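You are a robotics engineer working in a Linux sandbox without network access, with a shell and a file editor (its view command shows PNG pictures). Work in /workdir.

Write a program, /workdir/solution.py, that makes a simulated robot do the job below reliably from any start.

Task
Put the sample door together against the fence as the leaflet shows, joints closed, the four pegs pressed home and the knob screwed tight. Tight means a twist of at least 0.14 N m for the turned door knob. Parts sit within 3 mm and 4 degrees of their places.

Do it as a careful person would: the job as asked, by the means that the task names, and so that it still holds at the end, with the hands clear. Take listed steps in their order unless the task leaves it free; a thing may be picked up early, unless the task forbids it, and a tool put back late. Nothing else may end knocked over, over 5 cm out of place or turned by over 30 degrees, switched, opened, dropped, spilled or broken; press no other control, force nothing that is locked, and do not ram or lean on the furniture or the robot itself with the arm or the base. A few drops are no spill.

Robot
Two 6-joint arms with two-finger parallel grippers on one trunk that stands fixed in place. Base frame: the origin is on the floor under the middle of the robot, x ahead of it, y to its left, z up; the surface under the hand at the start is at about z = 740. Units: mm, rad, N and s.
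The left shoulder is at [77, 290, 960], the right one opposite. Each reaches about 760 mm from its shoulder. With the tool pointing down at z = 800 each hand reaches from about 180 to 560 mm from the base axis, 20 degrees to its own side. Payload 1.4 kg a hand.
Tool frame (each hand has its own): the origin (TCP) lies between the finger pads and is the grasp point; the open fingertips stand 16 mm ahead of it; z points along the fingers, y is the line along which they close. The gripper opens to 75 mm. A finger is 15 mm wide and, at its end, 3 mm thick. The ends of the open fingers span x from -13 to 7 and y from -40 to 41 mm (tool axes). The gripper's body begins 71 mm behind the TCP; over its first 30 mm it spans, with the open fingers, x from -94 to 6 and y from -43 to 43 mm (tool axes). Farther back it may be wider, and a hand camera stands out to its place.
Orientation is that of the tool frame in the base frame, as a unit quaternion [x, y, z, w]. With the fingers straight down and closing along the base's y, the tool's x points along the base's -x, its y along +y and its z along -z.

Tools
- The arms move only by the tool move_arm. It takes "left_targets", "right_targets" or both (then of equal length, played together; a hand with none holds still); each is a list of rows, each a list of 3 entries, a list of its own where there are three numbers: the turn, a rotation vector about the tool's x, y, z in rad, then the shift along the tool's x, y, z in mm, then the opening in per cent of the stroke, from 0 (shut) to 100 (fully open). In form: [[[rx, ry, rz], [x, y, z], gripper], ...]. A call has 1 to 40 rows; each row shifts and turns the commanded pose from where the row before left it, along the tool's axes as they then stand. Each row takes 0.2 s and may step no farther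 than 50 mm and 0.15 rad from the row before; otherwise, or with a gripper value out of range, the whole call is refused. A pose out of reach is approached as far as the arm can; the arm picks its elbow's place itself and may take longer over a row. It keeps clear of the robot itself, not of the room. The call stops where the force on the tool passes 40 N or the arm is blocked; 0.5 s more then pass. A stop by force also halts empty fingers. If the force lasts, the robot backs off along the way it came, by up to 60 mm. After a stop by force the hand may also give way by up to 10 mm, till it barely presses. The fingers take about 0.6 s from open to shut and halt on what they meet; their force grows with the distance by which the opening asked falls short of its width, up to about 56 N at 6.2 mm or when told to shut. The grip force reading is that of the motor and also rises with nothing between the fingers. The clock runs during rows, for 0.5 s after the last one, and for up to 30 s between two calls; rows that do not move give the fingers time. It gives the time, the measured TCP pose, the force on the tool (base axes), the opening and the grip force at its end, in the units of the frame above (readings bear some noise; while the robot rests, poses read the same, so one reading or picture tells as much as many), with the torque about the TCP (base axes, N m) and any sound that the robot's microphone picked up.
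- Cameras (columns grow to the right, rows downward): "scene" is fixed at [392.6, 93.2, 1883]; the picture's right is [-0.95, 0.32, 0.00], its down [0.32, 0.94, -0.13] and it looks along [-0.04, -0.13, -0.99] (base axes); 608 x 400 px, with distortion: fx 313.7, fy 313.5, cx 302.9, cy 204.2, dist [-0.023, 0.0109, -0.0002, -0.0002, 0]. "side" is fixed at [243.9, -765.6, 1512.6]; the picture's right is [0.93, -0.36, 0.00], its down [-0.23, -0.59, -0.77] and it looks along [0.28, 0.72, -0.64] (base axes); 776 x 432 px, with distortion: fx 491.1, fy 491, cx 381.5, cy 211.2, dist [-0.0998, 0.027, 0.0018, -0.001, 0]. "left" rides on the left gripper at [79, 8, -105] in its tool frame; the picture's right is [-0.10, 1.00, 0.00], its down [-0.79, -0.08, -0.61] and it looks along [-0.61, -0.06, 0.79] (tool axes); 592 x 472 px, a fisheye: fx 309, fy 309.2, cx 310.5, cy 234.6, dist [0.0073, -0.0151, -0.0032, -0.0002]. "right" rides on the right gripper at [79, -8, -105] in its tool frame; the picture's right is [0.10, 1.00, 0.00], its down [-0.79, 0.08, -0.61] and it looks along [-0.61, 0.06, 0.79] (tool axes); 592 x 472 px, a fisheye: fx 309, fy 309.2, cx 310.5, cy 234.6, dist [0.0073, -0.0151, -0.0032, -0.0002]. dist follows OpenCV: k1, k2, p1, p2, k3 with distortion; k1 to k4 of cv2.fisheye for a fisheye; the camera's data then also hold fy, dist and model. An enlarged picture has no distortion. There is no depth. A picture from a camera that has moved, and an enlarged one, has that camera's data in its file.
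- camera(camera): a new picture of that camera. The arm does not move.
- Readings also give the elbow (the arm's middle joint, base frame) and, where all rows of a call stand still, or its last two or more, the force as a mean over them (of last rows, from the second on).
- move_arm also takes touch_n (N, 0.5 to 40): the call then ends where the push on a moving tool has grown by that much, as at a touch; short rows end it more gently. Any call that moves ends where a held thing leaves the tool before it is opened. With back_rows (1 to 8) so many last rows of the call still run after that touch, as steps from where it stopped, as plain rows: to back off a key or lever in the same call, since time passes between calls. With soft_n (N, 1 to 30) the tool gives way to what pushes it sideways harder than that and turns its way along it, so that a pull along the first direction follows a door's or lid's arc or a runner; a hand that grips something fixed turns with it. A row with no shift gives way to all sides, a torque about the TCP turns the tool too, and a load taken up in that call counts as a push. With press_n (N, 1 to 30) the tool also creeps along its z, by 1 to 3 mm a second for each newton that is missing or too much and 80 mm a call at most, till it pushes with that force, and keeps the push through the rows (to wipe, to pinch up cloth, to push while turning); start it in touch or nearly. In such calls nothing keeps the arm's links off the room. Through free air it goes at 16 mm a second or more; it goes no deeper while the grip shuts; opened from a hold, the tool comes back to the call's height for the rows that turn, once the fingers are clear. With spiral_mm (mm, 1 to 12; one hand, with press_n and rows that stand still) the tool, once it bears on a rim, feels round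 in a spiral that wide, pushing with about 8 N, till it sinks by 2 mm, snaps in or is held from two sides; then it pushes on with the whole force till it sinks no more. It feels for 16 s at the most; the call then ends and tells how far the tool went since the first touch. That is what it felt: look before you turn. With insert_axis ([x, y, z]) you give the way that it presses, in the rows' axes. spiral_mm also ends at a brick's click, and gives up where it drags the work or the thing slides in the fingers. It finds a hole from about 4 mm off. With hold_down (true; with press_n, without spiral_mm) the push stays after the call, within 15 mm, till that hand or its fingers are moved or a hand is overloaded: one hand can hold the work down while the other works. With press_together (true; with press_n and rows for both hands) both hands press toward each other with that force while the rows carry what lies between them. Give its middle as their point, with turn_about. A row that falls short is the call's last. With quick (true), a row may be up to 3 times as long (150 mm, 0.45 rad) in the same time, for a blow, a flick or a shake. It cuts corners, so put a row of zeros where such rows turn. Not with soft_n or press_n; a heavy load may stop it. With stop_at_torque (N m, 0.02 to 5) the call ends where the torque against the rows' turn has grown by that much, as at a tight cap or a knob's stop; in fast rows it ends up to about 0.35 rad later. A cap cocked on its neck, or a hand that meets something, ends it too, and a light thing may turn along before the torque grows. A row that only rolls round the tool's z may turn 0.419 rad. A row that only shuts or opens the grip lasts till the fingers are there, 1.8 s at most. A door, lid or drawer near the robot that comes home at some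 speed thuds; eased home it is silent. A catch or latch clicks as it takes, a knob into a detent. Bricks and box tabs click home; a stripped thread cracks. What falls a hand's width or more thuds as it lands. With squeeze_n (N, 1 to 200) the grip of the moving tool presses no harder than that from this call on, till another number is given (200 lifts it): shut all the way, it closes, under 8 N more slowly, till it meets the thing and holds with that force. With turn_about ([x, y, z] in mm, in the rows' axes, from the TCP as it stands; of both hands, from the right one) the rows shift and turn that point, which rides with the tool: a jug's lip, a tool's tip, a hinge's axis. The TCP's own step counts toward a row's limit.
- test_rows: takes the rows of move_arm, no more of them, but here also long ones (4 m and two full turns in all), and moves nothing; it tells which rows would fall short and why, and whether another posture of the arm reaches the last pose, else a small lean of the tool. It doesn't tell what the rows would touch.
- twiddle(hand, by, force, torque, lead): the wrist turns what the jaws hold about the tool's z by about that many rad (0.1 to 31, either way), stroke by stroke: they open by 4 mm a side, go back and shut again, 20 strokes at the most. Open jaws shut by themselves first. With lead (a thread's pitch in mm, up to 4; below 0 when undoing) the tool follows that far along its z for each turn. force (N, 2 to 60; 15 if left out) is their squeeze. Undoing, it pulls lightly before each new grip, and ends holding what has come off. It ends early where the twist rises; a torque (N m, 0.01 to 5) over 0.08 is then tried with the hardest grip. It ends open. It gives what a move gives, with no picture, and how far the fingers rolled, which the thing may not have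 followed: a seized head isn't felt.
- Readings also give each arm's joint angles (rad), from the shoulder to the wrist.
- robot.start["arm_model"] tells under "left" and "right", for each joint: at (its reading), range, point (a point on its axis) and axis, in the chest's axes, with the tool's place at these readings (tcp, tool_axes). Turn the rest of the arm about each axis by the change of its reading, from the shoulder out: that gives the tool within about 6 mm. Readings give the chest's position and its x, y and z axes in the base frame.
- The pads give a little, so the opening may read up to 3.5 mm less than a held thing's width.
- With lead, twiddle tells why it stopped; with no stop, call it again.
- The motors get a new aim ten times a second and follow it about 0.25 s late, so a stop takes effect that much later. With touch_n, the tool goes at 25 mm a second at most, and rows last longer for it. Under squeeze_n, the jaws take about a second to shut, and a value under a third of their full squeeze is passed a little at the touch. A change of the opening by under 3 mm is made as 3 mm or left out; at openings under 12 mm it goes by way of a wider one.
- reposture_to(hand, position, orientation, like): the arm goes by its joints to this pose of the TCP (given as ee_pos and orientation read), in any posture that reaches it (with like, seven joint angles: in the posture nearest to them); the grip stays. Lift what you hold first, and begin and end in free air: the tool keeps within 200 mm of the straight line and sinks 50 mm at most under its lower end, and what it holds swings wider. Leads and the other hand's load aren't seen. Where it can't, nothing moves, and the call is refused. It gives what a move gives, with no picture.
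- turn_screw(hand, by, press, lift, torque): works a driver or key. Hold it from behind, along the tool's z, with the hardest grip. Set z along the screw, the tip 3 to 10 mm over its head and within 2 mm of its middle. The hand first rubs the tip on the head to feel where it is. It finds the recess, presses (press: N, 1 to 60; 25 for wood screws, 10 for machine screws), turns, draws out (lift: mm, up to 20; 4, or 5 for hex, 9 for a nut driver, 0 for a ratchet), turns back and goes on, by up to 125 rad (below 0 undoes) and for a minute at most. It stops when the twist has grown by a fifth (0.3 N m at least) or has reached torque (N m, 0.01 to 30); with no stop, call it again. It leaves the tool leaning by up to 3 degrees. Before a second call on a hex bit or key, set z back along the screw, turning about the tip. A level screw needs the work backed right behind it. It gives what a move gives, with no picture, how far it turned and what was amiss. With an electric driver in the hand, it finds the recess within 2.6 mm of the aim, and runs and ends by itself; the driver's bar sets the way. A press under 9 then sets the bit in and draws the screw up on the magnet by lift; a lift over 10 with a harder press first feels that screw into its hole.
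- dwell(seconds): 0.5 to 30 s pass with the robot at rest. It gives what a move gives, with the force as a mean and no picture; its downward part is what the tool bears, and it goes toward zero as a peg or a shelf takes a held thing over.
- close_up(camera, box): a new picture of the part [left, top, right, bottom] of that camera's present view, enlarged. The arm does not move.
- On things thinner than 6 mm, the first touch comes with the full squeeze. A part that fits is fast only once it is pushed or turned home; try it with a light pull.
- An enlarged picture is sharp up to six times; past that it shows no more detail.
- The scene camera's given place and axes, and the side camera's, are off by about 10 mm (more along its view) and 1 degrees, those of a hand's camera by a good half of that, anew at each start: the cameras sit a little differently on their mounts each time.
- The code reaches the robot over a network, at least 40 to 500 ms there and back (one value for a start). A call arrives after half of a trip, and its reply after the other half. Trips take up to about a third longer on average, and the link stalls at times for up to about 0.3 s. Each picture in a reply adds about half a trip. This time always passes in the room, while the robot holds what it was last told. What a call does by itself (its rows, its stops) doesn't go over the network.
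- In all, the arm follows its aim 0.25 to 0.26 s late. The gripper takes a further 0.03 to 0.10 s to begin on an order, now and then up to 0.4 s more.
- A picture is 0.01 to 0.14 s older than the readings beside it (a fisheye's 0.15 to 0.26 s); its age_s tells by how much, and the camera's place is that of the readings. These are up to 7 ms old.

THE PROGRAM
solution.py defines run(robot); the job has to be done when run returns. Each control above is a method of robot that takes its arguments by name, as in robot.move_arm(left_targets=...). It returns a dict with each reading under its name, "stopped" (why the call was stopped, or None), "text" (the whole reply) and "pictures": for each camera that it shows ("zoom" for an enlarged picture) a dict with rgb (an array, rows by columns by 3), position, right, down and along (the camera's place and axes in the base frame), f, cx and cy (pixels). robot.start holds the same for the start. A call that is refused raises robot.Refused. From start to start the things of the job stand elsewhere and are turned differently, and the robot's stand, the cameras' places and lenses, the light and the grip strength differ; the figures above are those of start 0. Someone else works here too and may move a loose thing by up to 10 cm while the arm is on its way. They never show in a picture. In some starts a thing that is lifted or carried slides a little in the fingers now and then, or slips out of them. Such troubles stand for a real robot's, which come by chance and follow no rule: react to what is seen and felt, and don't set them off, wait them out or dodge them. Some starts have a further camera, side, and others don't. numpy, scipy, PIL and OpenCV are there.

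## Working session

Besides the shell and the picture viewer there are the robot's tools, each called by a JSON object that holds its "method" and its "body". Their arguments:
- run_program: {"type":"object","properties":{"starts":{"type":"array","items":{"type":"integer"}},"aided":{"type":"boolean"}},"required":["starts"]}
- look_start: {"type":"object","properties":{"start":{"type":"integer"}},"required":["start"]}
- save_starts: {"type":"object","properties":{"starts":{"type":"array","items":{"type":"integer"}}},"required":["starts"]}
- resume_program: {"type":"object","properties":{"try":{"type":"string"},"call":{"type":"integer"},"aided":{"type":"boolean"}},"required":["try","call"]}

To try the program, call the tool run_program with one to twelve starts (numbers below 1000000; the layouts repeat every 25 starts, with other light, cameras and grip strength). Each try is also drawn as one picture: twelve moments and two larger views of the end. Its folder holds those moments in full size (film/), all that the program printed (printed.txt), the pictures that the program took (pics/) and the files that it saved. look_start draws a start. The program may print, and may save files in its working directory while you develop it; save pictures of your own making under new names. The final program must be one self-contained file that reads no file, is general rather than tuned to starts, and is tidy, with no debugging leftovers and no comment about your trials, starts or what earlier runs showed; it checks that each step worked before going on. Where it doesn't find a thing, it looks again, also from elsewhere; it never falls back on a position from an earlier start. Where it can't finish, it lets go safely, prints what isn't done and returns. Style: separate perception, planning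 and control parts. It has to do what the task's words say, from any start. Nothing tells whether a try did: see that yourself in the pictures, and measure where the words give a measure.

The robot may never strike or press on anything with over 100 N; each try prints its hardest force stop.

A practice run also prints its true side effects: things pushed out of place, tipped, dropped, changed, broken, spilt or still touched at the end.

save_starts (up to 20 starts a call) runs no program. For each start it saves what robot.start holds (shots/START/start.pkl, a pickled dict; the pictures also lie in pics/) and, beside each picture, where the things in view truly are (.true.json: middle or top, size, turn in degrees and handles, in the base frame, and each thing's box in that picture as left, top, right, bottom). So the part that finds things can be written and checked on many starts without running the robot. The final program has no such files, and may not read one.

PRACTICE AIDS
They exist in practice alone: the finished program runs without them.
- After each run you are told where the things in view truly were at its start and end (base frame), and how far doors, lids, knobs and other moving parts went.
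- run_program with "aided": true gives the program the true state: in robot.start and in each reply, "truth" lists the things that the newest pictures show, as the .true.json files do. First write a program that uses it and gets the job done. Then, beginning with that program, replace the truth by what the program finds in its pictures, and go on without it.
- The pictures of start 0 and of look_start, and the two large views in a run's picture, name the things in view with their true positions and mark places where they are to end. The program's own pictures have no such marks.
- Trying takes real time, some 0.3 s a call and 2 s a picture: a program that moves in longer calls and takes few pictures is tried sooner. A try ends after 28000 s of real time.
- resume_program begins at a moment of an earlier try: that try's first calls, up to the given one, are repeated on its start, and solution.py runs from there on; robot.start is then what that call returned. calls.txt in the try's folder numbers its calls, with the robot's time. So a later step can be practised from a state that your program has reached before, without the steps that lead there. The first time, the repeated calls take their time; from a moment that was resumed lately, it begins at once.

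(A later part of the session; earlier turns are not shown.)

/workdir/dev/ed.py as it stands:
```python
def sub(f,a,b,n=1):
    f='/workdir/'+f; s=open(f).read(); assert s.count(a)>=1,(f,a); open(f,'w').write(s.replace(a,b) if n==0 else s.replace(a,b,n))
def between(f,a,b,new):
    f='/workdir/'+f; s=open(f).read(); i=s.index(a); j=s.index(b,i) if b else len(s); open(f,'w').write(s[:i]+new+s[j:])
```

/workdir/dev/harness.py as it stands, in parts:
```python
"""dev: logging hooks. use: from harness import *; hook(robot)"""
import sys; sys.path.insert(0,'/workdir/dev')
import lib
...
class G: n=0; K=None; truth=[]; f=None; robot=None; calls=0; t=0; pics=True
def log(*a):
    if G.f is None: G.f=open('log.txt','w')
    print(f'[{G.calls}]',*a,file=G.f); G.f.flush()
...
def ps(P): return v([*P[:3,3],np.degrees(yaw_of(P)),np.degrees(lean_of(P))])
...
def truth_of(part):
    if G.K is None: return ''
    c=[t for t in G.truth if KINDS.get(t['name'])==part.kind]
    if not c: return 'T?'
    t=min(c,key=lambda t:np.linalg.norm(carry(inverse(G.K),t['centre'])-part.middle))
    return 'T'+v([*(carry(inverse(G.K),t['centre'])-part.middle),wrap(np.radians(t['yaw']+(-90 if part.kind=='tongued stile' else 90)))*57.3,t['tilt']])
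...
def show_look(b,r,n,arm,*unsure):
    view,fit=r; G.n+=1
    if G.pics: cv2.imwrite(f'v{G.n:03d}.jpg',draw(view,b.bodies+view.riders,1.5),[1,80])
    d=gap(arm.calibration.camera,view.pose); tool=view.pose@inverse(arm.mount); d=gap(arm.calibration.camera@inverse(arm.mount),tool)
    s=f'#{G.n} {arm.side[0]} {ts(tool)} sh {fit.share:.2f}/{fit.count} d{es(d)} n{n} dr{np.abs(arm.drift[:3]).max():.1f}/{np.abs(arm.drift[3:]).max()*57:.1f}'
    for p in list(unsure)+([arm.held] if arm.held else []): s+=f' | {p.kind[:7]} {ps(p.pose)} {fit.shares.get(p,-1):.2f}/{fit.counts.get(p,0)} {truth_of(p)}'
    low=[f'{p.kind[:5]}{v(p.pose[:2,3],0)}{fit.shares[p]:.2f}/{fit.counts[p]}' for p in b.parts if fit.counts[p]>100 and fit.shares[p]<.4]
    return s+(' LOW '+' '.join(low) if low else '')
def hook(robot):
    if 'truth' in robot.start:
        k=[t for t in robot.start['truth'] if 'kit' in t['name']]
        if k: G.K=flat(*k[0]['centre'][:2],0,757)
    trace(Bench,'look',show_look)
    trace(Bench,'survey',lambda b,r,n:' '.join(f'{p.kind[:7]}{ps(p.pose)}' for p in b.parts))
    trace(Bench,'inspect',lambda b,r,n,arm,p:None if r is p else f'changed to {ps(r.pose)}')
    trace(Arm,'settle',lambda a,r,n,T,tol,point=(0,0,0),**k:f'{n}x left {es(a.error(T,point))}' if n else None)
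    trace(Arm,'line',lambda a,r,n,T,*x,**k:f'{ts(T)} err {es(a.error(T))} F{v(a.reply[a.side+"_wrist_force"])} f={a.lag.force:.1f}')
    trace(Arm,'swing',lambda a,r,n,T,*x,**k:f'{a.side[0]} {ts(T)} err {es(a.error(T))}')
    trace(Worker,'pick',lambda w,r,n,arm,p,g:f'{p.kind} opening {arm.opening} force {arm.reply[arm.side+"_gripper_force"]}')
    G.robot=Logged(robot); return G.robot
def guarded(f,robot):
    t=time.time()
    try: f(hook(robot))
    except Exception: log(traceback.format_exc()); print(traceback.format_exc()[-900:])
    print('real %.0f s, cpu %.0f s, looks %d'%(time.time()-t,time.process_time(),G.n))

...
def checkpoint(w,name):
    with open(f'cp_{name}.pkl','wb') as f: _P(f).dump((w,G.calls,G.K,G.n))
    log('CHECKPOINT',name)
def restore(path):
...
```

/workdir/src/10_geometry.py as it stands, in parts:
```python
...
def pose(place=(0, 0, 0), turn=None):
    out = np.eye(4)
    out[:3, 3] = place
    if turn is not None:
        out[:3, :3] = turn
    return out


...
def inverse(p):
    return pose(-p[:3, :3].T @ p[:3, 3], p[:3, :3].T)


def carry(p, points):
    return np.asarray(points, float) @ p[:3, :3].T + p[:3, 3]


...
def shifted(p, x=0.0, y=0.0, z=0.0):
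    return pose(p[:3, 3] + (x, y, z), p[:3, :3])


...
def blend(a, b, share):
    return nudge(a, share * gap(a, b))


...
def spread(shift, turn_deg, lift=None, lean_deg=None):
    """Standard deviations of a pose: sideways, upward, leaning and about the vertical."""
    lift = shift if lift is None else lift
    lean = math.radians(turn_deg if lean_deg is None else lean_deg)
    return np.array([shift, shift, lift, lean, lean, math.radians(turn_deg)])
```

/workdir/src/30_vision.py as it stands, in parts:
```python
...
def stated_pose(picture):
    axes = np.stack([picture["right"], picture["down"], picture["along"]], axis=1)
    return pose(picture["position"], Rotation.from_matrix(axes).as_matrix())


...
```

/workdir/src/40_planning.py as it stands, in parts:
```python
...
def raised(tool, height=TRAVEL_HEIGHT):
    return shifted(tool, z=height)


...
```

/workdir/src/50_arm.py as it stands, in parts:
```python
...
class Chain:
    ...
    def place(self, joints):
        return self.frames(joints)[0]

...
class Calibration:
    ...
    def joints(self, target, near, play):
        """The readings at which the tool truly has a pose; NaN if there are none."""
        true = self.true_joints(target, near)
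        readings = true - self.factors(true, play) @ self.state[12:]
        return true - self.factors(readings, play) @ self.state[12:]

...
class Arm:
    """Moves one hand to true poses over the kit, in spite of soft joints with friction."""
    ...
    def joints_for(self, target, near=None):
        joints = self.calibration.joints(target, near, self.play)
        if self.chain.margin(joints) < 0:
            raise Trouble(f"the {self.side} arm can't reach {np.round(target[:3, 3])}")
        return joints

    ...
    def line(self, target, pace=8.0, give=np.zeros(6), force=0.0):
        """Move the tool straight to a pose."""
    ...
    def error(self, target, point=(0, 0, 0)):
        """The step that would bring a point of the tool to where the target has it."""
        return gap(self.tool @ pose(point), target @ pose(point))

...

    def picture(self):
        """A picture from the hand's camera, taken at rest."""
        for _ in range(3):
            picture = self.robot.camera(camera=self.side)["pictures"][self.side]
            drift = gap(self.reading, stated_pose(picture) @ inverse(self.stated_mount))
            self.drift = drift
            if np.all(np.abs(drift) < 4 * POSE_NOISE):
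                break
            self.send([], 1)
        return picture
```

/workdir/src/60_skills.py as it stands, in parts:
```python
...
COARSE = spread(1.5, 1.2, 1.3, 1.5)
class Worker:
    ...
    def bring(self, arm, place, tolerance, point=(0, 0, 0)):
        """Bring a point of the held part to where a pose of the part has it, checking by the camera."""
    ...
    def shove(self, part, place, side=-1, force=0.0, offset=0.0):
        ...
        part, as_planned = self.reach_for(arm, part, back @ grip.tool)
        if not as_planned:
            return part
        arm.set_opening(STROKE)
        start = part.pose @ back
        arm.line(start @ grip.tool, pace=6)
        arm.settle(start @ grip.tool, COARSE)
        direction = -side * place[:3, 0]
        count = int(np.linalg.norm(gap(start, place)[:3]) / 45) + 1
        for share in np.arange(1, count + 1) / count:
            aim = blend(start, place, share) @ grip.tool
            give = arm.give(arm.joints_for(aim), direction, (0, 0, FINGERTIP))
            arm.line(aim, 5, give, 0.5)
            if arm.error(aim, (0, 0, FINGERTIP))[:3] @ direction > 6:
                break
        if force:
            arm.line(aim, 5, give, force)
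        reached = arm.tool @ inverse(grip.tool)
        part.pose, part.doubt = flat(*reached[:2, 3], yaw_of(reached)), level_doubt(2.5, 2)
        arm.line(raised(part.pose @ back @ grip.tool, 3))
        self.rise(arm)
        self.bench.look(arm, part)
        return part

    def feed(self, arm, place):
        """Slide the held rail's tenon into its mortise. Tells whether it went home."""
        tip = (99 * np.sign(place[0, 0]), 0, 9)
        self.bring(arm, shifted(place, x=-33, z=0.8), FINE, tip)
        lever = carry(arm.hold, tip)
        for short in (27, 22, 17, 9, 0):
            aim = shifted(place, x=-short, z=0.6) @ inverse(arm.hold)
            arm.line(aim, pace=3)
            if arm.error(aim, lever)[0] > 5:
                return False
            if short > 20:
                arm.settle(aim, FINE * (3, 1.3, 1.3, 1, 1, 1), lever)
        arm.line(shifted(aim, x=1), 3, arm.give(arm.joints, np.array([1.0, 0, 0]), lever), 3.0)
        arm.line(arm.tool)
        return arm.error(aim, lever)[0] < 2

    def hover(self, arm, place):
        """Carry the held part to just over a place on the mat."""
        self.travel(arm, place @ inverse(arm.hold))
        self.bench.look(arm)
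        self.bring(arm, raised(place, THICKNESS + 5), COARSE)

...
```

```bash
cd /workdir; sed -n 1,135p runs/020_start9/log.txt | cut -c1-220
```

```text
[1] swing l (-306.5 536.7 227.9 60.2 2.4) err (0.5 0.2 -3.1 -0.8 0.3 -0.2)
[2] swing r (-306.4 -476.5 227.9 -60.2 2.4) err (0.7 0.7 -2.2 0.8 0.3 0.0)
[6] survey grooved(112.0 0.0 0.0 0.0 0.0) peg(5.0 -375.0 2.0 0.0 0.0) peg(43.0 -375.0 2.0 0.0 0.0) peg(81.0 -375.0 2.0 0.0 0.0) peg(119.0 -375.0 2.0 0.0 0.0) tongued(-120.1 -295.1 0.0 0.1 0.0) rail(39.3 -280.5 0.0 -0.0 0
[7] swing r (-44.7 -90.0 147.2 -0.0 17.2) err (3.4 -0.3 11.6 0.6 -1.5 -0.1)
[10] look #1 r (-57.0 -96.7 140.9 2.4 15.2) sh 0.68/2963 d(-9.4 -7.2 5.1 2.1 0.6 2.4) n3 dr0.5/0.1
[11] swing r (-91.2 -133.0 117.0 68.8 11.5) err (0.1 -0.5 -0.5 -0.1 -0.2 0.2)
[12] look #2 r (-90.5 -131.7 118.1 68.4 12.1) sh 0.90/777 d(0.7 0.8 0.7 0.6 -0.3 -0.2) n1 dr0.5/0.0
[13] swing r (-24.7 -250.0 107.2 -0.0 17.2) err (0.8 1.8 1.0 -0.1 -0.2 -0.2)
[14] look #3 r (-32.8 -250.9 106.6 0.8 17.1) sh 0.85/1621 d(-7.3 0.9 0.5 -0.2 -0.1 0.6) n1 dr0.3/0.2
[15] swing r (37.5 -205.1 69.9 -0.0 10.0) err (-2.1 -2.2 -1.3 -0.3 0.4 0.1)
[16] look #4 r (40.1 -204.6 68.6 -0.2 10.4) sh 0.81/1265 d(0.5 -1.7 -2.6 -0.2 0.0 -0.1) n1 dr0.2/0.2 | rail (39.5 -204.7 0.0 -0.0 0.0) 0.95/174 T(0.5 -0.3 -0.0 0.0 0.0)
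[18] line (38.0 -204.7 41.9 -0.0 10.0) err (1.8 0.1 -0.0 0.1 -0.6 -0.1) F(-1.1 -0.4 1.9) f=0.0
[19] look #5 r (36.2 -204.9 42.5 -0.1 9.5) sh 0.83/1144 d(0.1 -0.2 0.6 0.0 -0.1 -0.1) n1 dr0.4/0.2 | rail (39.5 -204.7 0.0 -0.0 0.0) 0.91/180 T(0.5 -0.3 -0.0 0.0 0.0)
[20] line (38.0 -204.7 19.9 -0.0 10.0) err (-0.1 1.3 -1.0 0.0 -0.2 0.1) F(0.1 -0.1 4.1) f=0.0
[22] pick rail opening 37.6 force 60.1
[23] line (38.4 -205.3 70.7 -0.0 9.9) err (0.3 1.1 4.3 0.2 -0.1 0.0) F(-0.5 -0.3 -2.3) f=0.0
[24] swing r (-13.1 -111.0 70.7 -0.0 9.9) err (-0.3 1.8 2.6 0.3 -0.1 -0.1)
[25] look #6 r (-13.7 -111.9 66.1 0.2 9.4) sh 0.79/1179 d(-0.8 0.9 -2.0 0.1 0.3 0.1) n1 dr0.4/0.1 | rail (-12.9 -111.6 46.1 -0.1 0.6) 0.75/133 T(1.9 -0.5 -0.1 0.0 1.0)
[26] line (-12.9 -111.4 43.0 0.2 9.8) err (-0.3 1.2 0.4 0.3 -0.0 -0.0) F(0.4 0.7 1.3) f=0.0
[29] look #7 r (-12.6 -112.2 42.5 0.3 9.8) sh 0.77/846 d(-0.1 0.4 0.3 -0.1 -0.1 0.1) n3 dr0.4/0.1 | rail (-11.7 -112.0 22.6 0.0 0.5) 0.82/153 T(0.7 -0.1 -0.6 0.0 0.0)
[30] line (-12.9 -111.4 20.7 0.3 9.7) err (0.6 0.6 0.6 0.3 0.0 0.1) F(0.3 0.9 2.4) f=0.0
[31] look #8 r (-13.6 -112.0 20.2 0.3 9.8) sh 0.71/466 d(-0.1 0.1 0.1 -0.0 -0.0 0.1) n1 dr0.5/0.1 | rail (-12.6 -111.7 0.2 0.0 0.4) 0.82/153 T(0.6 -0.4 -0.2 0.0 0.0)
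[32] line (-6.9 -111.5 20.6 0.3 9.8) err (0.3 -1.5 0.2 0.0 -0.1 -0.0) F(-5.5 -1.6 0.8) f=0.0
[33] settle 1x left (0.0 -0.9 -0.1 0.2 0.1 0.1)
[34] line (-1.9 -111.5 20.6 0.3 9.8) err (0.7 -0.9 -0.1 -0.0 0.1 0.1) F(-5.3 -1.1 0.6) f=0.0
[35] line (3.1 -111.5 20.6 0.3 9.8) err (0.5 -0.8 -0.0 -0.0 0.2 0.1) F(-5.7 -1.6 -1.2) f=0.0
[36] line (11.1 -111.5 20.6 0.3 9.8) err (0.6 -0.6 0.0 -0.1 0.1 0.1) F(-5.8 -2.2 -0.1) f=0.0
[37] line (20.1 -111.5 20.6 0.3 9.8) err (1.0 -0.6 -0.2 -0.0 0.2 0.0) F(-7.1 -0.9 -0.3) f=0.0
[38] line (21.1 -111.5 20.6 0.3 9.8) err (0.3 0.1 -1.1 0.1 -0.2 0.0) F(-9.5 -1.4 0.3) f=3.4
[39] line (20.8 -111.6 21.6 0.2 9.5) err (0.9 -0.2 0.3 -0.1 -0.1 -0.0) F(2.8 1.5 -0.3) f=0.0
[39] feed True
[41] line (20.0 -111.4 66.9 0.3 9.4) err (-1.6 0.6 -3.2 -0.0 0.2 -0.0) F(-0.4 1.5 -1.9) f=0.0
[42] look #9 r (21.5 -111.1 69.5 0.4 9.6) sh 0.80/1318 d(-0.1 0.8 -0.5 0.1 0.0 0.1) n1 dr0.2/0.2 | rail (20.5 -111.0 -0.0 0.1 0.0) 0.93/149 T(0.5 0.0 0.0 0.0 0.0)
[43] swing r (36.8 -279.9 70.3 -0.0 20.0) err (0.7 1.7 -1.2 -0.3 -0.0 0.2)
[44] look #10 r (36.3 -281.9 72.0 -0.3 20.0) sh 0.81/1067 d(0.2 -0.3 0.5 -0.1 -0.1 -0.0) n1 dr0.5/0.1 | rail (39.6 -279.9 -0.0 -0.0 0.0) 0.86/179 T(0.4 -0.1 0.0 0.0 0.0)
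[46] line (36.7 -279.9 42.3 -0.0 20.0) err (0.8 1.2 -1.4 0.0 0.2 0.3) F(0.6 -0.8 1.4) f=0.0
[47] look #11 r (35.4 -281.8 43.9 -0.4 20.2) sh 0.78/971 d(-0.4 -0.8 0.2 0.1 0.0 -0.1) n1 dr0.6/0.1 | rail (39.7 -279.7 -0.0 -0.1 0.0) 0.84/200 T(0.3 -0.3 0.0 0.0 0.0)
[48] line (36.8 -279.7 20.3 -0.1 20.0) err (0.6 2.0 -0.0 0.1 -0.3 0.2) F(0.7 -1.0 4.4) f=0.0
[50] settle 2x left (0.2 1.3 -0.6 -0.3 -0.2 0.1)
[52] pick rail opening 37.4 force 59.7
[53] line (36.4 -280.5 70.9 -0.2 19.8) err (-0.2 -0.0 2.0 -0.2 -0.2 -0.3) F(0.0 0.7 -3.7) f=0.0
[54] swing r (-100.0 6.7 70.8 90.0 19.8) err (-0.3 2.5 1.9 0.3 -0.5 0.3)
[55] look #12 r (-100.9 4.2 68.7 89.8 19.5) sh 0.72/797 d(-1.2 0.0 -0.2 -0.0 0.1 0.1) n1 dr0.5/0.1 | rail (-101.5 7.0 48.9 89.8 0.3) 0.74/171 T(1.5 1.9 -0.9 90.0 0.0)
[56] line (-99.5 7.1 42.8 90.0 19.8) err (0.4 0.8 1.5 0.2 -0.2 0.2) F(0.6 -0.1 0.0) f=0.0
[57] look #13 r (-99.8 6.3 41.3 89.8 19.6) sh 0.82/383 d(0.0 -0.0 -0.0 0.0 0.0 0.1) n1 dr0.6/0.1 | rail (-100.3 9.6 20.9 89.9 0.1) 0.85/184 T(1.3 1.4 -0.9 90.0 0.0)
[59] settle 2x left (-0.3 0.1 1.3 -0.2 0.1 0.3)
[65] look #14 r (-99.7 6.3 41.8 89.6 19.6) sh 0.78/388 d(-0.5 -0.3 -0.7 -0.1 0.1 0.0) n6 dr0.8/0.1 | rail (-100.2 9.7 21.4 89.6 0.2) 0.84/184 T(1.2 1.3 -0.4 90.0 0.0)
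[66] line (-99.5 6.6 22.4 90.0 19.5) err (0.3 0.8 1.1 0.1 0.1 0.0) F(0.7 0.6 0.9) f=0.0
[69] look #15 r (-99.3 6.3 21.7 90.0 19.5) sh 0.89/303 d(0.3 0.3 0.5 0.1 -0.1 0.0) n3 dr0.5/0.1 | rail (-99.7 9.7 1.3 90.0 0.3) 0.85/184 T(0.8 1.3 -0.3 90.0 0.0)
[70] line (-99.5 6.6 19.9 90.0 19.4) err (-0.8 0.2 -1.4 -0.1 0.2 0.0) F(-3.3 -2.3 -1.4) f=0.0
[72] line (-97.5 7.5 67.3 90.1 19.7) err (-2.8 -2.1 -2.5 -0.4 0.5 -0.3) F(-0.8 0.4 -1.4) f=0.0
[78] look #16 r (-95.4 9.7 70.6 90.5 20.1) sh 0.75/1220 d(-0.5 0.1 0.1 -0.0 -0.0 0.1) n6 dr0.7/0.1 | rail (-99.3 9.7 0.0 90.1 0.0) 0.89/158 T(1.3 1.3 -0.0 90.0 0.0)
[79] swing r (-331.6 -477.8 230.2 -57.3 5.3) err (0.1 -1.5 -1.9 0.3 0.2 -0.3)
[80] swing l (-44.7 90.0 147.2 -0.0 17.2) err (5.2 -0.1 14.6 -0.9 -2.1 0.4)
[81] look #17 l (-54.7 86.4 137.1 -2.1 15.1) sh 0.59/3639 d(-4.8 -3.6 4.5 1.2 0.1 -1.7) n1 dr0.3/0.0
[82] swing l (-91.2 133.0 117.0 -68.8 11.5) err (-2.1 -0.8 2.0 0.0 0.0 -0.6)
[88] look #18 l (-89.0 133.4 115.3 -68.3 11.1) sh 0.73/1427 d(0.0 -0.6 0.3 0.4 0.1 0.0) n6 dr0.6/0.2
[89] swing l (-24.7 250.0 107.2 -0.0 17.2) err (-0.3 -0.2 0.1 -0.5 0.0 0.1)
[90] look #19 l (-27.3 248.5 108.0 -0.5 17.2) sh 0.61/2991 d(-2.9 -1.7 0.9 -0.2 0.0 -0.4) n1 dr0.4/0.1
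[91] swing l (-99.3 12.6 70.3 -89.9 20.0) err (0.2 -1.3 0.5 -0.1 -0.3 -0.1)
[97] look #20 l (-99.1 16.9 69.0 -89.6 19.8) sh 0.74/1231 d(0.3 3.3 -0.8 0.2 0.1 0.4) n6 dr1.0/0.2 | rail (-99.2 11.3 -0.0 90.0 0.0) 0.86/198 T(1.2 -0.3 0.0 90.0 0.0)
[99] line (-99.2 14.3 42.3 -90.0 20.0) err (-1.1 -0.5 -0.9 0.0 -0.0 -0.3) F(1.5 0.4 0.6) f=0.0
[105] look #21 l (-98.1 14.9 42.8 -89.8 20.0) sh 0.66/901 d(0.2 0.3 0.1 0.0 -0.1 -0.1) n6 dr1.0/0.1 | rail (-99.2 11.2 -0.0 90.0 0.0) 0.85/209 T(1.2 -0.2 0.0 90.0 0.0)
[106] line (-99.2 14.2 20.2 -90.0 20.0) err (-0.5 -0.6 -0.1 0.1 0.1 -0.1) F(0.3 1.0 2.7) f=0.0
[108] pick rail opening 37.4 force 59.9
[109] line (-99.0 14.4 70.4 -89.9 20.1) err (-0.3 -2.3 3.1 -0.4 -0.0 0.1) F(-0.5 0.0 -3.2) f=0.0
[110] swing l (-15.1 111.0 70.4 -0.0 20.1) err (2.8 1.7 2.2 -0.2 -0.5 0.5)
[113] look #22 l (-19.1 108.5 67.5 -0.4 19.7) sh 0.68/1892 d(-1.2 -0.9 -0.7 0.1 0.0 -0.1) n3 dr0.6/0.1 | rail (-15.4 108.3 47.4 179.5 0.4) 0.81/169 T(1.3 -0.2 -0.4 179.0 1.0)
[114] line (-15.9 111.3 43.0 0.1 20.0) err (0.9 -1.4 2.2 -0.1 -0.2 -0.1) F(0.3 -0.8 -0.1) f=0.0
[117] look #23 l (-16.8 112.7 40.3 0.2 19.9) sh 0.68/1687 d(0.0 0.0 -0.1 0.0 -0.0 -0.0) n3 dr0.5/0.2 | rail (-13.0 112.4 20.3 -180.0 0.2) 0.86/159 T(1.0 -0.4 -0.3 -180.0 0.0)
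[119] settle 2x left (0.3 -0.3 -0.3 0.4 0.1 -0.1)
[120] look #24 l (-16.4 112.5 41.7 0.4 20.0) sh 0.68/1681 d(-0.3 0.7 -1.5 0.1 0.1 0.1) n1 dr0.3/0.1 | rail (-12.6 112.1 21.7 -179.8 0.4) 0.85/155 T(0.6 -1.1 0.3 -180.0 0.0)
[121] line (-15.9 111.3 20.8 0.2 20.1) err (-0.6 -0.5 -0.9 0.1 -0.2 -0.1) F(0.3 -0.4 1.5) f=0.0
[122] look #25 l (-15.0 112.1 22.2 0.3 19.9) sh 0.68/1398 d(0.2 0.3 0.5 -0.1 -0.0 0.1) n1 dr0.5/0.1 | rail (-11.1 111.7 2.3 -179.9 0.3) 0.85/190 T(1.1 -0.8 -0.3 -180.0 0.0)
[125] settle 3x left (-0.3 -0.3 -0.8 0.4 -0.3 0.1)
[126] look #26 l (-15.6 111.7 21.9 0.1 19.7) sh 0.68/1379 d(-0.1 -0.1 -0.1 0.0 -0.0 -0.0) n1 dr0.6/0.2 | rail (-11.8 111.3 1.9 179.9 0.4) 0.85/190 T(0.8 -0.3 0.1 -180.0 0.0)
[127] line (-9.9 111.3 20.5 0.2 20.0) err (0.7 1.0 0.5 0.2 0.1 0.2) F(-4.1 2.1 0.6) f=0.0
[132] settle 5x left (0.1 0.7 -0.5 0.1 0.3 -0.0)
[133] line (-4.9 111.3 20.5 0.2 20.0) err (2.1 1.4 0.3 0.1 -0.0 -0.1) F(-5.1 1.6 -0.4) f=0.0
[136] settle 3x left (1.8 1.1 -0.2 -0.0 0.1 -0.0)
[137] line (0.1 111.3 20.5 0.2 20.0) err (4.0 1.1 -0.2 -0.1 -0.5 0.1) F(-4.9 1.5 0.4) f=0.0
[138] line (8.1 111.3 20.5 0.2 20.0) err (11.1 -0.1 -3.4 -0.7 -2.2 0.5) F(-8.7 2.6 2.7) f=0.0
[138] feed False
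[139] line (-15.9 111.3 20.7 0.2 20.0) err (-4.0 -3.4 0.6 0.1 0.1 -0.5) F(4.8 -1.3 -1.6) f=0.0
[145] look #27 l (-12.4 113.9 20.4 0.6 20.0) sh 0.68/1369 d(-0.3 -0.6 -0.0 0.0 0.0 -0.1) n6 dr0.7/0.1 | rail (-8.4 113.6 0.4 -179.6 0.3) 0.84/190 T(0.4 -0.7 -0.4 -180.0 0.0)
[148] settle 3x left (-0.1 0.5 0.2 -0.8 0.3 -0.2)
[149] look #28 l (-15.4 110.2 20.7 0.4 20.3) sh 0.68/1383 d(0.6 -0.0 0.8 -0.1 -0.1 0.0) n1 dr0.5/0.1 | rail (-11.3 110.3 0.8 -179.8 0.9) 0.84/190 T(0.4 -0.2 0.2 -180.0 1.0)
[150] line (-9.9 111.3 20.6 0.1 20.0) err (-0.1 3.3 -0.5 -0.1 0.4 0.2) F(-5.5 2.3 0.2) f=0.0
[151] settle 1x left (-0.2 0.3 -1.1 -0.3 0.2 -0.1)
[152] line (-4.9 111.3 20.6 0.1 20.0) err (0.6 0.6 -0.1 0.0 0.1 0.1) F(-4.7 1.6 1.4) f=0.0
[153] line (0.1 111.3 20.6 0.1 20.0) err (3.4 0.6 -0.7 -0.1 -0.4 0.4) F(-6.9 2.7 0.4) f=0.0
[154] line (8.1 111.3 20.6 0.1 20.0) err (10.9 0.2 -3.3 -0.5 -1.8 0.6) F(-8.2 3.3 2.4) f=0.0
[154] feed False
[155] line (-15.9 111.3 20.8 0.1 20.0) err (-4.6 -2.6 0.0 0.2 0.3 -0.3) F(5.1 -2.8 -0.2) f=0.0
[156] look #29 l (-11.9 113.8 20.2 0.4 20.2) sh 0.68/1362 d(-0.5 -0.1 -0.5 0.1 0.1 -0.0) n1 dr0.3/0.2 | rail (-7.9 113.4 0.3 -179.7 0.3) 0.85/190 T(0.9 -0.5 -0.3 -180.0 0.0)
[164] settle 8x left (-1.6 0.0 -0.1 -0.5 0.4 -0.2)
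[165] look #30 l (-14.3 110.3 20.8 0.3 20.4) sh 0.68/1393 d(0.1 -0.5 0.6 0.0 -0.1 -0.1) n1 dr0.3/0.2 | rail (-10.2 110.2 0.9 -179.8 0.7) 0.84/190 T(0.3 -0.1 0.1 -180.0 1.0)
[172] settle 7x left (-0.6 0.2 -0.3 -0.7 0.1 -0.2)
[175] look #31 l (-15.7 110.6 20.8 0.3 20.1) sh 0.67/1390 d(-0.2 -0.1 -0.1 0.0 0.0 -0.0) n3 dr0.6/0.1 | rail (-11.8 110.6 0.8 -179.9 0.7) 0.83/190 T(0.8 -0.5 0.2 -180.0 1.0)
[176] line (-9.9 111.3 20.6 0.1 20.1) err (1.1 2.8 -0.2 -0.0 0.1 0.2) F(-4.3 2.1 0.1) f=0.0
[180] settle 4x left (0.2 0.8 -1.0 -0.1 0.1 -0.0)
[181] line (-4.9 111.3 20.6 0.1 20.1) err (-0.8 1.7 -0.1 0.3 0.3 0.0) F(-4.0 2.2 0.3) f=0.0
[185] settle 4x left (-0.3 1.1 -0.9 0.1 0.2 -0.0)
[186] line (0.1 111.3 20.6 0.1 20.1) err (3.8 1.2 -1.4 -0.2 -0.7 -0.1) F(-5.9 2.9 2.3) f=0.0
[187] line (8.1 111.3 20.6 0.1 20.1) err (11.1 -0.1 -3.5 -0.7 -2.2 0.5) F(-9.0 3.4 3.3) f=0.0
[187] feed False
[189] line (-3.5 110.9 67.3 -0.4 17.7) err (-6.9 2.1 -1.3 0.5 1.4 -0.0) F(-0.1 -0.5 -2.9) f=0.0
[190] look #32 l (3.6 108.4 68.1 -0.4 19.1) sh 0.70/2050 d(0.2 -0.5 -0.5 -0.1 0.0 -0.1) n1 dr0.5/0.2 | rail (-0.5 111.3 0.0 179.6 0.0) 0.90/167 T(0.5 -0.3 -0.0 -180.0 0.0)
[190] CHECKPOINT rails
[191] swing l (-111.8 307.5 69.9 -89.9 10.0) err (-5.5 -0.9 1.7 0.1 1.2 -0.2)
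[197] look #33 l (-105.6 308.6 68.7 -89.7 10.6) sh 0.59/2066 d(0.8 -0.4 0.5 -0.5 0.1 0.0) n6 dr1.0/0.1 | board (-114.2 305.2 0.0 0.0 0.0) 0.60/448 T(1.7 -0.2 -0.0 0.0 0.0)
[199] line (-111.7 306.8 41.9 -90.0 10.0) err (-3.7 -2.3 -1.4 -0.1 1.0 -0.4) F(0.2 0.1 1.2) f=0.0
[205] look #34 l (-108.5 309.4 42.8 -89.6 9.9) sh 0.63/1540 d(-0.6 0.6 -0.3 0.0 0.1 0.0) n6 dr0.9/0.1 | board (-114.1 305.2 0.0 -0.0 0.0) 0.64/458 T(1.6 -0.2 -0.0 0.0 0.0)
[206] line (-111.6 306.7 19.9 -90.0 10.0) err (-0.2 -1.2 -0.1 -0.1 0.4 -0.2) F(0.0 0.7 1.1) f=0.0
[208] pick board opening 40.2 force 59.8
[209] line (-111.3 307.5 69.9 -89.8 9.9) err (-3.4 0.0 1.5 0.1 0.6 0.0) F(-0.4 -1.4 -2.6) f=0.0
[210] swing l (-100.5 2.4 69.7 -90.0 9.9) err (-0.4 0.6 2.9 0.1 0.4 -0.0)
[216] look #35 l (-100.0 2.4 67.3 -90.0 9.8) sh 0.74/669 d(0.4 0.5 -0.2 0.1 -0.0 -0.0) n6 dr0.9/0.1 | board (-102.6 -0.5 47.6 -0.2 0.2) 0.58/387 T(1.1 -0.5 -0.6 0.0 0.0)
[217] line (-100.4 2.9 42.8 -89.8 9.6) err (2.4 -1.9 3.4 -0.3 -0.4 0.1) F(0.1 1.0 -0.3) f=0.0
[223] look #36 l (-102.9 5.1 39.0 -90.0 9.3) sh 0.69/440 d(0.2 0.1 0.3 -0.0 -0.0 -0.0) n6 dr0.8/0.2 | board (-105.7 2.4 19.2 -0.2 0.7) 0.60/389 T(1.1 -0.3 -1.1 0.0 1.0)
[229] settle 6x left (1.5 -1.5 1.9 -0.1 -0.4 0.2)
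[235] look #37 l (-102.0 4.3 40.5 -90.1 9.6) sh 0.65/447 d(-0.4 0.2 -0.7 0.1 0.1 -0.0) n6 dr1.0/0.1 | board (-104.7 1.5 20.7 -0.2 0.5) 0.60/389 T(1.1 -0.5 -0.7 0.0 0.0)
[238] settle 3x left (0.9 -0.7 0.1 0.1 -0.2 0.3)
[244] look #38 l (-100.9 3.1 43.9 -90.1 9.9) sh 0.67/467 d(0.2 -0.3 0.6 -0.1 -0.1 -0.0) n6 dr0.7/0.1 | board (-103.5 0.1 24.2 -0.3 0.3) 0.57/387 T(1.0 -0.1 -1.2 0.0 0.0)
[245] line (-100.4 2.9 21.7 -89.8 9.6) err (-0.1 0.1 0.3 -0.2 -0.1 0.0) F(1.0 0.6 0.5) f=0.0
[251] look #39 l (-100.4 3.2 20.9 -89.8 9.3) sh 0.67/298 d(-0.0 0.4 -0.2 0.1 0.0 0.0) n6 dr1.1/0.2 | board (-103.0 0.4 1.1 0.1 0.2) 0.59/385 T(0.5 -0.3 -1.1 0.0 0.0)
[252] line (-100.4 2.9 19.2 -89.8 9.5) err (-0.5 0.6 -2.1 0.1 -0.0 0.1) F(3.8 -3.4 -0.3) f=0.0
[254] line (-99.8 2.1 66.9 -89.9 9.7) err (-3.5 2.5 -4.1 0.6 0.8 0.1) F(-0.2 0.1 -1.6) f=0.0
[260] look #40 l (-96.3 -1.1 71.7 -90.1 10.5) sh 0.68/1276 d(-0.1 -0.6 0.2 -0.1 -0.1 -0.1) n6 dr1.1/0.1 | board (-102.7 -0.7 0.0 0.0 0.0) 0.59/438 T(1.2 -0.3 -0.0 0.0 0.0)
[261] swing l (-337.2 535.6 229.3 59.1 2.2) err (-0.5 -1.4 -3.6 -0.4 0.0 0.4)
[262] swing r (-141.7 -0.8 71.4 0.0 40.0) err (-0.8 1.3 -1.0 -0.0 -0.5 0.3)
[268] look #41 r (-141.0 -2.3 72.6 -0.2 39.3) sh 0.66/3531 d(-0.5 -0.7 -0.0 -0.1 0.2 0.1) n6 dr0.7/0.1 | board (-102.7 -0.1 0.0 0.0 0.0) 0.68/485 T(1.2 -0.9 -0.0 0.0 0.0)
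[270] line (-141.7 -0.1 21.4 0.0 40.0) err (-1.2 0.4 0.3 -0.1 0.0 0.2) F(0.6 -0.2 1.8) f=0.0
[271] line (-104.9 -0.1 21.4 0.0 40.0) err (-1.2 -4.4 -1.9 -0.3 0.9 0.0) F(-2.8 -1.9 0.3) f=0.0
[272] line (-68.2 -0.1 21.4 0.0 40.0) err (-5.5 -4.3 -6.4 -0.7 1.5 0.2) F(-3.1 -1.4 2.6) f=-0.3
```

View /workdir/start0/pics/000_scene.png

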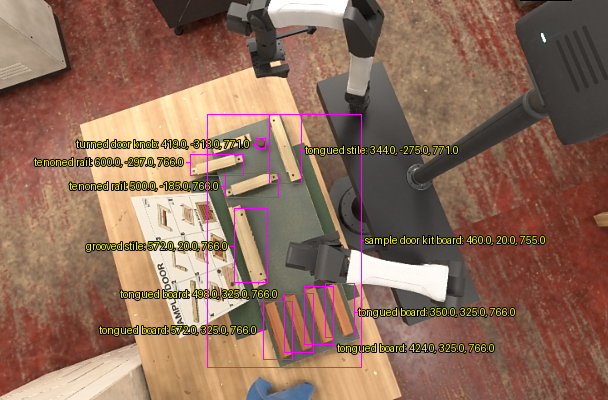

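```bash
cd /workdir; cat > /tmp/e.py <<'EOF'
import sys; sys.path.insert(0,'/workdir/dev')
from ed import *
between('src/50_arm.py','    def picture(self):',None,'''    def picture(self):
        """A picture from the hand's camera, taken at rest."""
        for _ in range(3):
            picture = self.robot.camera(camera=self.side)["pictures"][self.side]
            drift = gap(self.reading, stated_pose(picture) @ inverse(self.stated_mount))
            if np.all(np.abs(drift) < spread(2, 0.6)):
                break
            self.send([], 1)
        return picture
''')
between('src/60_skills.py','    def feed(self','    def hover','''    def feed(self, arm, place):
        """Slide the held rail's tenon into the groove, along it to the mortise's wall and home. Tells if it got there."""
        tip = (99 * np.sign(place[0, 0]), 0, 9)
        outward = np.sign(place[1, 3])
        self.bring(arm, shifted(place, -33, -2 * outward, 0.7), spread(1.5, 0.7, 0.8, 0.8), tip)
        lever = carry(arm.hold, tip)
        for short, aside in ((26, -2), (20, -2), (19, 2), (12, 1), (0, 0)):
            aim = shifted(place, -short, aside * outward, 0.5) @ inverse(arm.hold)
            arm.line(aim, pace=3)
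            if arm.error(aim, lever)[0] > 5:
                return False
        arm.line(shifted(aim, x=1), 3, arm.give(arm.joints, np.array([1.0, 0, 0]), lever), 3.0)
        arm.line(arm.tool)
        return arm.error(aim, lever)[0] < 2

''')
sub('src/60_skills.py','''        count = int(np.linalg.norm(gap(start, place)[:3]) / 45) + 1
        for share in np.arange(1, count + 1) / count:
            aim = blend(start, place, share) @ grip.tool
            give = arm.give(arm.joints_for(aim), direction, (0, 0, FINGERTIP))
            arm.line(aim, 5, give, 0.5)
''','''        count = int(np.linalg.norm(gap(start, place)[:3]) / 15) + 1
        for share in np.arange(1, count + 1) / count:
            aim = blend(start, place, share) @ grip.tool
            arm.line(aim, 5)
''')
sub('src/60_skills.py','''            arm.line(aim, 5, give, force)
''','''            arm.line(aim, 5, arm.give(arm.joints, direction, (0, 0, FINGERTIP)), force)
''')
sub('src/60_skills.py','self.bring(arm, raised(place, THICKNESS + 5), COARSE)','self.bring(arm, raised(place, THICKNESS + 6), 2 * COARSE)')
sub('dev/harness.py'," dr{np.abs(arm.drift[:3]).max():.1f}/{np.abs(arm.drift[3:]).max()*57:.1f}","")
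sub('dev/harness.py',"def hook(robot):",'''RAW=[]
def raw_hook():
    f=Arm.run
    def g(a,path,rest=0,give=np.zeros(6),force=0.0):
        q0=a.joints.copy(); c0=a.command.copy(); sent=[]; s=a.send
        def send(commands,rest=0,**o): sent.extend(commands); return s(commands,rest,**o)
        a.send=send
        try: f(a,path,rest,give,force)
        finally: del a.send
        RAW.append(dict(n=G.calls,side=a.side,q0=q0,c0=c0,path=np.array(path),sent=np.array(sent),q=a.joints.copy(),c=a.command.copy(),rest=rest,force=force,held=a.held.kind if a.held else None,t=G.t,F=a.reply[a.side+'_wrist_force'],M=a.reply[a.side+'_torque']))
    Arm.run=g
def door(w): log('DOOR',' '.join(f'{p.kind[:5]}{ps(p.pose)}{truth_of(p)}' for p in w.bench.parts if abs(p.pose[1,3])<140))
def hook(robot):
    raw_hook()''')
sub('dev/harness.py',"    print('real %.0f s","    pickle.dump((RAW,{k:x for k,x in robot.start.items() if k!='pictures'}),open('raw.pkl','wb'))\n    print('real %.0f s")
sub('dev/harness.py',"    log('CHECKPOINT',name)","    door(w); log('CHECKPOINT',name)")
EOF
python3 /tmp/e.py; cat runs/020_start9/calls.txt | head -5; ls runs/020_start9 | grep -v '^v' | head -20
```

```text
1 5.0 s move_arm
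2 8.9 s move_arm
3 9.0 s camera
4 9.4 s close_up
5 9.7 s close_up
calls.txt
cp_board-33.pkl
cp_board3.pkl
cp_board39.pkl
cp_board75.pkl
cp_rails.pkl
film
film.png
log.txt
pics
printed.txt
solution.py
```

{"method": "run_program", "body": {"starts": [9,14,3], "aided": true}}

```text
start 9: the program ran to its end; ended at 605 s after 334 calls; force stops 0; side effects: none; picture: runs/021_start9/film.png
truly, at the start (base frame, mm): tongued stile middle [394.0, -325.0, 771.0], turned 90.0 degrees; tenoned rail middle [550.0, -235.0, 766.0], turned -90.0 degrees; tenoned rail middle [550.0, -310.0, 766.0], turned -90.0 degrees; tongued board middle [400.0, 275.0, 766.0], turned -90.0 degrees; tongued board middle [474.0, 275.0, 766.0], turned -90.0 degrees; tongued board middle [560.0, 277.0, 766.0], turned 95.0 degrees; tongued board middle [622.0, 275.0, 766.0], turned -90.0 degrees; walnut peg middle [515.0, -405.0, 776.0], turned 0.0 degrees; walnut peg middle [553.0, -405.0, 776.0], turned 0.0 degrees; walnut peg middle [591.0, -405.0, 776.0], turned 0.0 degrees; walnut peg middle [629.0, -405.0, 776.0], turned 0.0 degrees; turned door knob middle [457.0, -381.0, 771.0], turned 119.0 degrees; sample door kit board middle [510.0, -30.0, 755.0], turned -90.0 degrees
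truly, at the end (base frame, mm): tongued stile middle [394.0, -325.0, 771.0], turned 90.0 degrees; tenoned rail middle [511.0, -143.0, 766.0], turned -88.0 degrees; tenoned rail middle [511.0, 82.0, 766.0], turned 90.0 degrees; tongued board middle [588.0, -30.0, 766.0], turned -90.0 degrees; tongued board middle [552.0, -29.0, 766.0], turned -90.0 degrees; tongued board middle [516.0, -29.0, 766.0], turned -90.0 degrees; tongued board middle [480.0, -30.0, 766.0], turned -90.0 degrees; walnut peg middle [515.0, -405.0, 776.0], turned 0.0 degrees; walnut peg middle [553.0, -405.0, 776.0], turned 0.0 degrees; walnut peg middle [591.0, -405.0, 776.0], turned 0.0 degrees; walnut peg middle [629.0, -405.0, 776.0], turned 0.0 degrees; turned door knob middle [457.0, -381.0, 771.0], turned 119.0 degrees; sample door kit board middle [510.0, -30.0, 755.0], turned -90.0 degrees; grooved stile middle [623.0, -30.0, 766.0], turned -90.0 degrees
Traceback (most recent call last):
  File "/workdir/dev/harness.py", line 77, in guarded
    try: f(hook(robot))
         ~^^^^^^^^^^^^^
  File "solution.py", line 18, in main
    arm=w.take(b.of_kind('tongued stile')[0],[flat(-101,0)]); st=arm.held; w.put(arm,flat(-101,0)); checkpoint(w,'stile0')
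  File "/workdir/src/60_skills.py", line 115, in take
    part, as_planned = self.reach_for(arm, part, grip.tool)
                       ~~~~~~~~~~~~~~^^^^^^^^^^^^^^^^^^^^^^
  File "/workdir/src/60_skills.py", line 102, in reach_for
    part = self.bench.inspect(arm, part)
  File "/workdir/dev/harness.py", line 36, in g
    try: r=f(self,*a,**k)
           ~^^^^^^^^^^^^^
  File "/workdir/src/38_bench.py", line 145, in inspect
    raise Trouble(f"the {part.kind} isn't where it was")
lib.Trouble: the tongued stile isn't where it was

real 1050 s, cpu 61 s, looks 77

start 14: the program ran to its end; ended at 691 s after 322 calls; force stops 0; side effects: none; picture: runs/021_start14/film.png
truly, at the start (base frame, mm): tongued stile middle [394.0, -325.0, 771.0], turned 90.0 degrees; tenoned rail middle [550.0, -235.0, 766.0], turned -90.0 degrees; tenoned rail middle [550.0, -310.0, 766.0], turned -90.0 degrees; tongued board middle [377.0, 203.0, 766.0], turned -111.0 degrees; tongued board middle [474.0, 275.0, 766.0], turned -90.0 degrees; tongued board middle [548.0, 275.0, 766.0], turned -90.0 degrees; tongued board middle [622.0, 275.0, 766.0], turned -90.0 degrees; walnut peg middle [515.0, -405.0, 776.0], turned 0.0 degrees; walnut peg middle [553.0, -405.0, 776.0], turned 0.0 degrees; walnut peg middle [591.0, -405.0, 776.0], turned 0.0 degrees; walnut peg middle [629.0, -405.0, 776.0], turned 0.0 degrees; turned door knob middle [460.0, -405.0, 771.0], turned 0.0 degrees; sample door kit board middle [510.0, -30.0, 755.0], turned -90.0 degrees; grooved stile middle [622.0, -30.0, 766.0], turned -90.0 degrees
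truly, at the end (base frame, mm): tongued stile middle [434.0, -211.0, 780.0], turned 93.0 degrees; tenoned rail middle [530.0, -142.0, 766.0], turned -90.0 degrees; tenoned rail middle [531.0, 82.0, 766.0], turned 89.0 degrees; tongued board middle [588.0, -31.0, 766.0], turned -90.0 degrees; tongued board middle [552.0, -29.0, 766.0], turned -90.0 degrees; tongued board middle [516.0, -29.0, 766.0], turned -90.0 degrees; tongued board middle [480.0, -29.0, 766.0], turned -90.0 degrees; walnut peg middle [515.0, -405.0, 776.0], turned 0.0 degrees; walnut peg middle [553.0, -405.0, 776.0], turned 0.0 degrees; walnut peg middle [591.0, -405.0, 776.0], turned 0.0 degrees; walnut peg middle [629.0, -405.0, 776.0], turned 0.0 degrees; turned door knob middle [460.0, -405.0, 771.0], turned 0.0 degrees; sample door kit board middle [510.0, -30.0, 755.0], turned -90.0 degrees; grooved stile middle [623.0, -31.0, 766.0], turned -90.0 degrees; sample door leaflet middle [813.0, 11.0, 873.0], turned -98.0 degrees
ive,force)
         ~^^^^^^^^^^^^^^^^^^^^^^^^
  File "/workdir/src/50_arm.py", line 299, in run
    self.send([joints + self.lag.lead(joints, direction) + give * force
    ~~~~~~~~~^^^^^^^^^^^^^^^^^^^^^^^^^^^^^^^^^^^^^^^^^^^^^^^^^^^^^^^^^^
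               for joints, direction in zip(path, directions)], rest)
               ^^^^^^^^^^^^^^^^^^^^^^^^^^^^^^^^^^^^^^^^^^^^^^^^^^^^^^
  File "/workdir/dev/harness.py", line 55, in send
    def send(commands,rest=0,**o): sent.extend(commands); return s(commands,rest,**o)
                                                                 ~^^^^^^^^^^^^^^^^^^^
  File "/workdir/src/50_arm.py", line 285, in send
    raise Trouble(f"the {self.side} arm stopped short: {self.reply['stopped'] or 'out of reach'}")
lib.Trouble: the right arm stopped short: stopped in row 11 (right hand): the held thing left the tool; the commanded pose is now the measured one

real 1109 s, cpu 59 s, looks 68

start 3: the program ran to its end; ended at 292 s after 163 calls; force stops 0; side effects: door board0 is still touched; picture: runs/021_start3/film.png
truly, at the start (base frame, mm): tongued stile middle [375.0, -282.0, 771.0], turned 88.0 degrees; tenoned rail middle [550.0, -185.0, 766.0], turned -90.0 degrees; tenoned rail middle [550.0, -260.0, 766.0], turned -90.0 degrees; tongued board middle [381.0, 306.0, 766.0], turned 117.0 degrees; tongued board middle [479.0, 373.0, 766.0], turned -90.0 degrees; tongued board middle [548.0, 325.0, 766.0], turned -90.0 degrees; tongued board middle [622.0, 325.0, 766.0], turned -90.0 degrees; walnut peg middle [515.0, -355.0, 776.0], turned 0.0 degrees; walnut peg middle [553.0, -355.0, 776.0], turned 0.0 degrees; walnut peg middle [591.0, -355.0, 776.0], turned 0.0 degrees; walnut peg middle [629.0, -355.0, 776.0], turned 0.0 degrees; turned door knob middle [446.0, -312.0, 771.0], turned -101.0 degrees; sample door kit board middle [510.0, 20.0, 755.0], turned -90.0 degrees; grooved stile middle [622.0, 20.0, 766.0], turned -90.0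 degrees
truly, at the end (base frame, mm): tongued stile middle [375.0, -282.0, 771.0], turned 88.0 degrees; tenoned rail middle [511.0, -89.0, 766.0], turned -89.0 degrees; tenoned rail middle [510.0, 128.0, 766.0], turned 89.0 degrees; tongued board middle [409.0, 19.0, 771.0], turned -90.0 degrees; tongued board middle [479.0, 373.0, 766.0], turned -90.0 degrees; tongued board middle [548.0, 325.0, 766.0], turned -90.0 degrees; tongued board middle [622.0, 325.0, 766.0], turned -90.0 degrees; walnut peg middle [515.0, -355.0, 776.0], turned 0.0 degrees; walnut peg middle [553.0, -355.0, 776.0], turned 0.0 degrees; walnut peg middle [591.0, -355.0, 776.0], turned 0.0 degrees; walnut peg middle [629.0, -355.0, 776.0], turned 0.0 degrees; turned door knob middle [446.0, -312.0, 771.0], turned -100.0 degrees; sample door kit board middle [510.0, 20.0, 755.0], turned -90.0 degrees; grooved stile middle [623.0, 20.0, 766.0], turned -90.0 degrees; sample door leaflet middle [814.0, 88.0, 873.0], turned -99.0 degrees
k (most recent call last):
  File "/workdir/dev/harness.py", line 77, in guarded
    try: f(hook(robot))
         ~^^^^^^^^^^^^^
  File "solution.py", line 16, in main
    arm=w.take(board,[flat(-103,0)]); board=arm.held; w.put(arm,flat(-103,0))
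                                                      ~~~~~^^^^^^^^^^^^^^^^^^
  File "/workdir/src/60_skills.py", line 182, in put
    self.bring(arm, raised(place, 2), COARSE)
    ~~~~~~~~~~^^^^^^^^^^^^^^^^^^^^^^^^^^^^^^^
  File "/workdir/src/60_skills.py", line 87, in bring
    arm.settle(target, tolerance, lever)
    ~~~~~~~~~~^^^^^^^^^^^^^^^^^^^^^^^^^^
  File "/workdir/dev/harness.py", line 36, in g
    try: r=f(self,*a,**k)
           ~^^^^^^^^^^^^^
  File "/workdir/src/50_arm.py", line 359, in settle
    raise Trouble(f"the {self.side} hand is held back by {error[:3].round()} mm")
lib.Trouble: the left hand is held back by [ 1. -0. -4.] mm

real 554 s, cpu 33 s, looks 41
```

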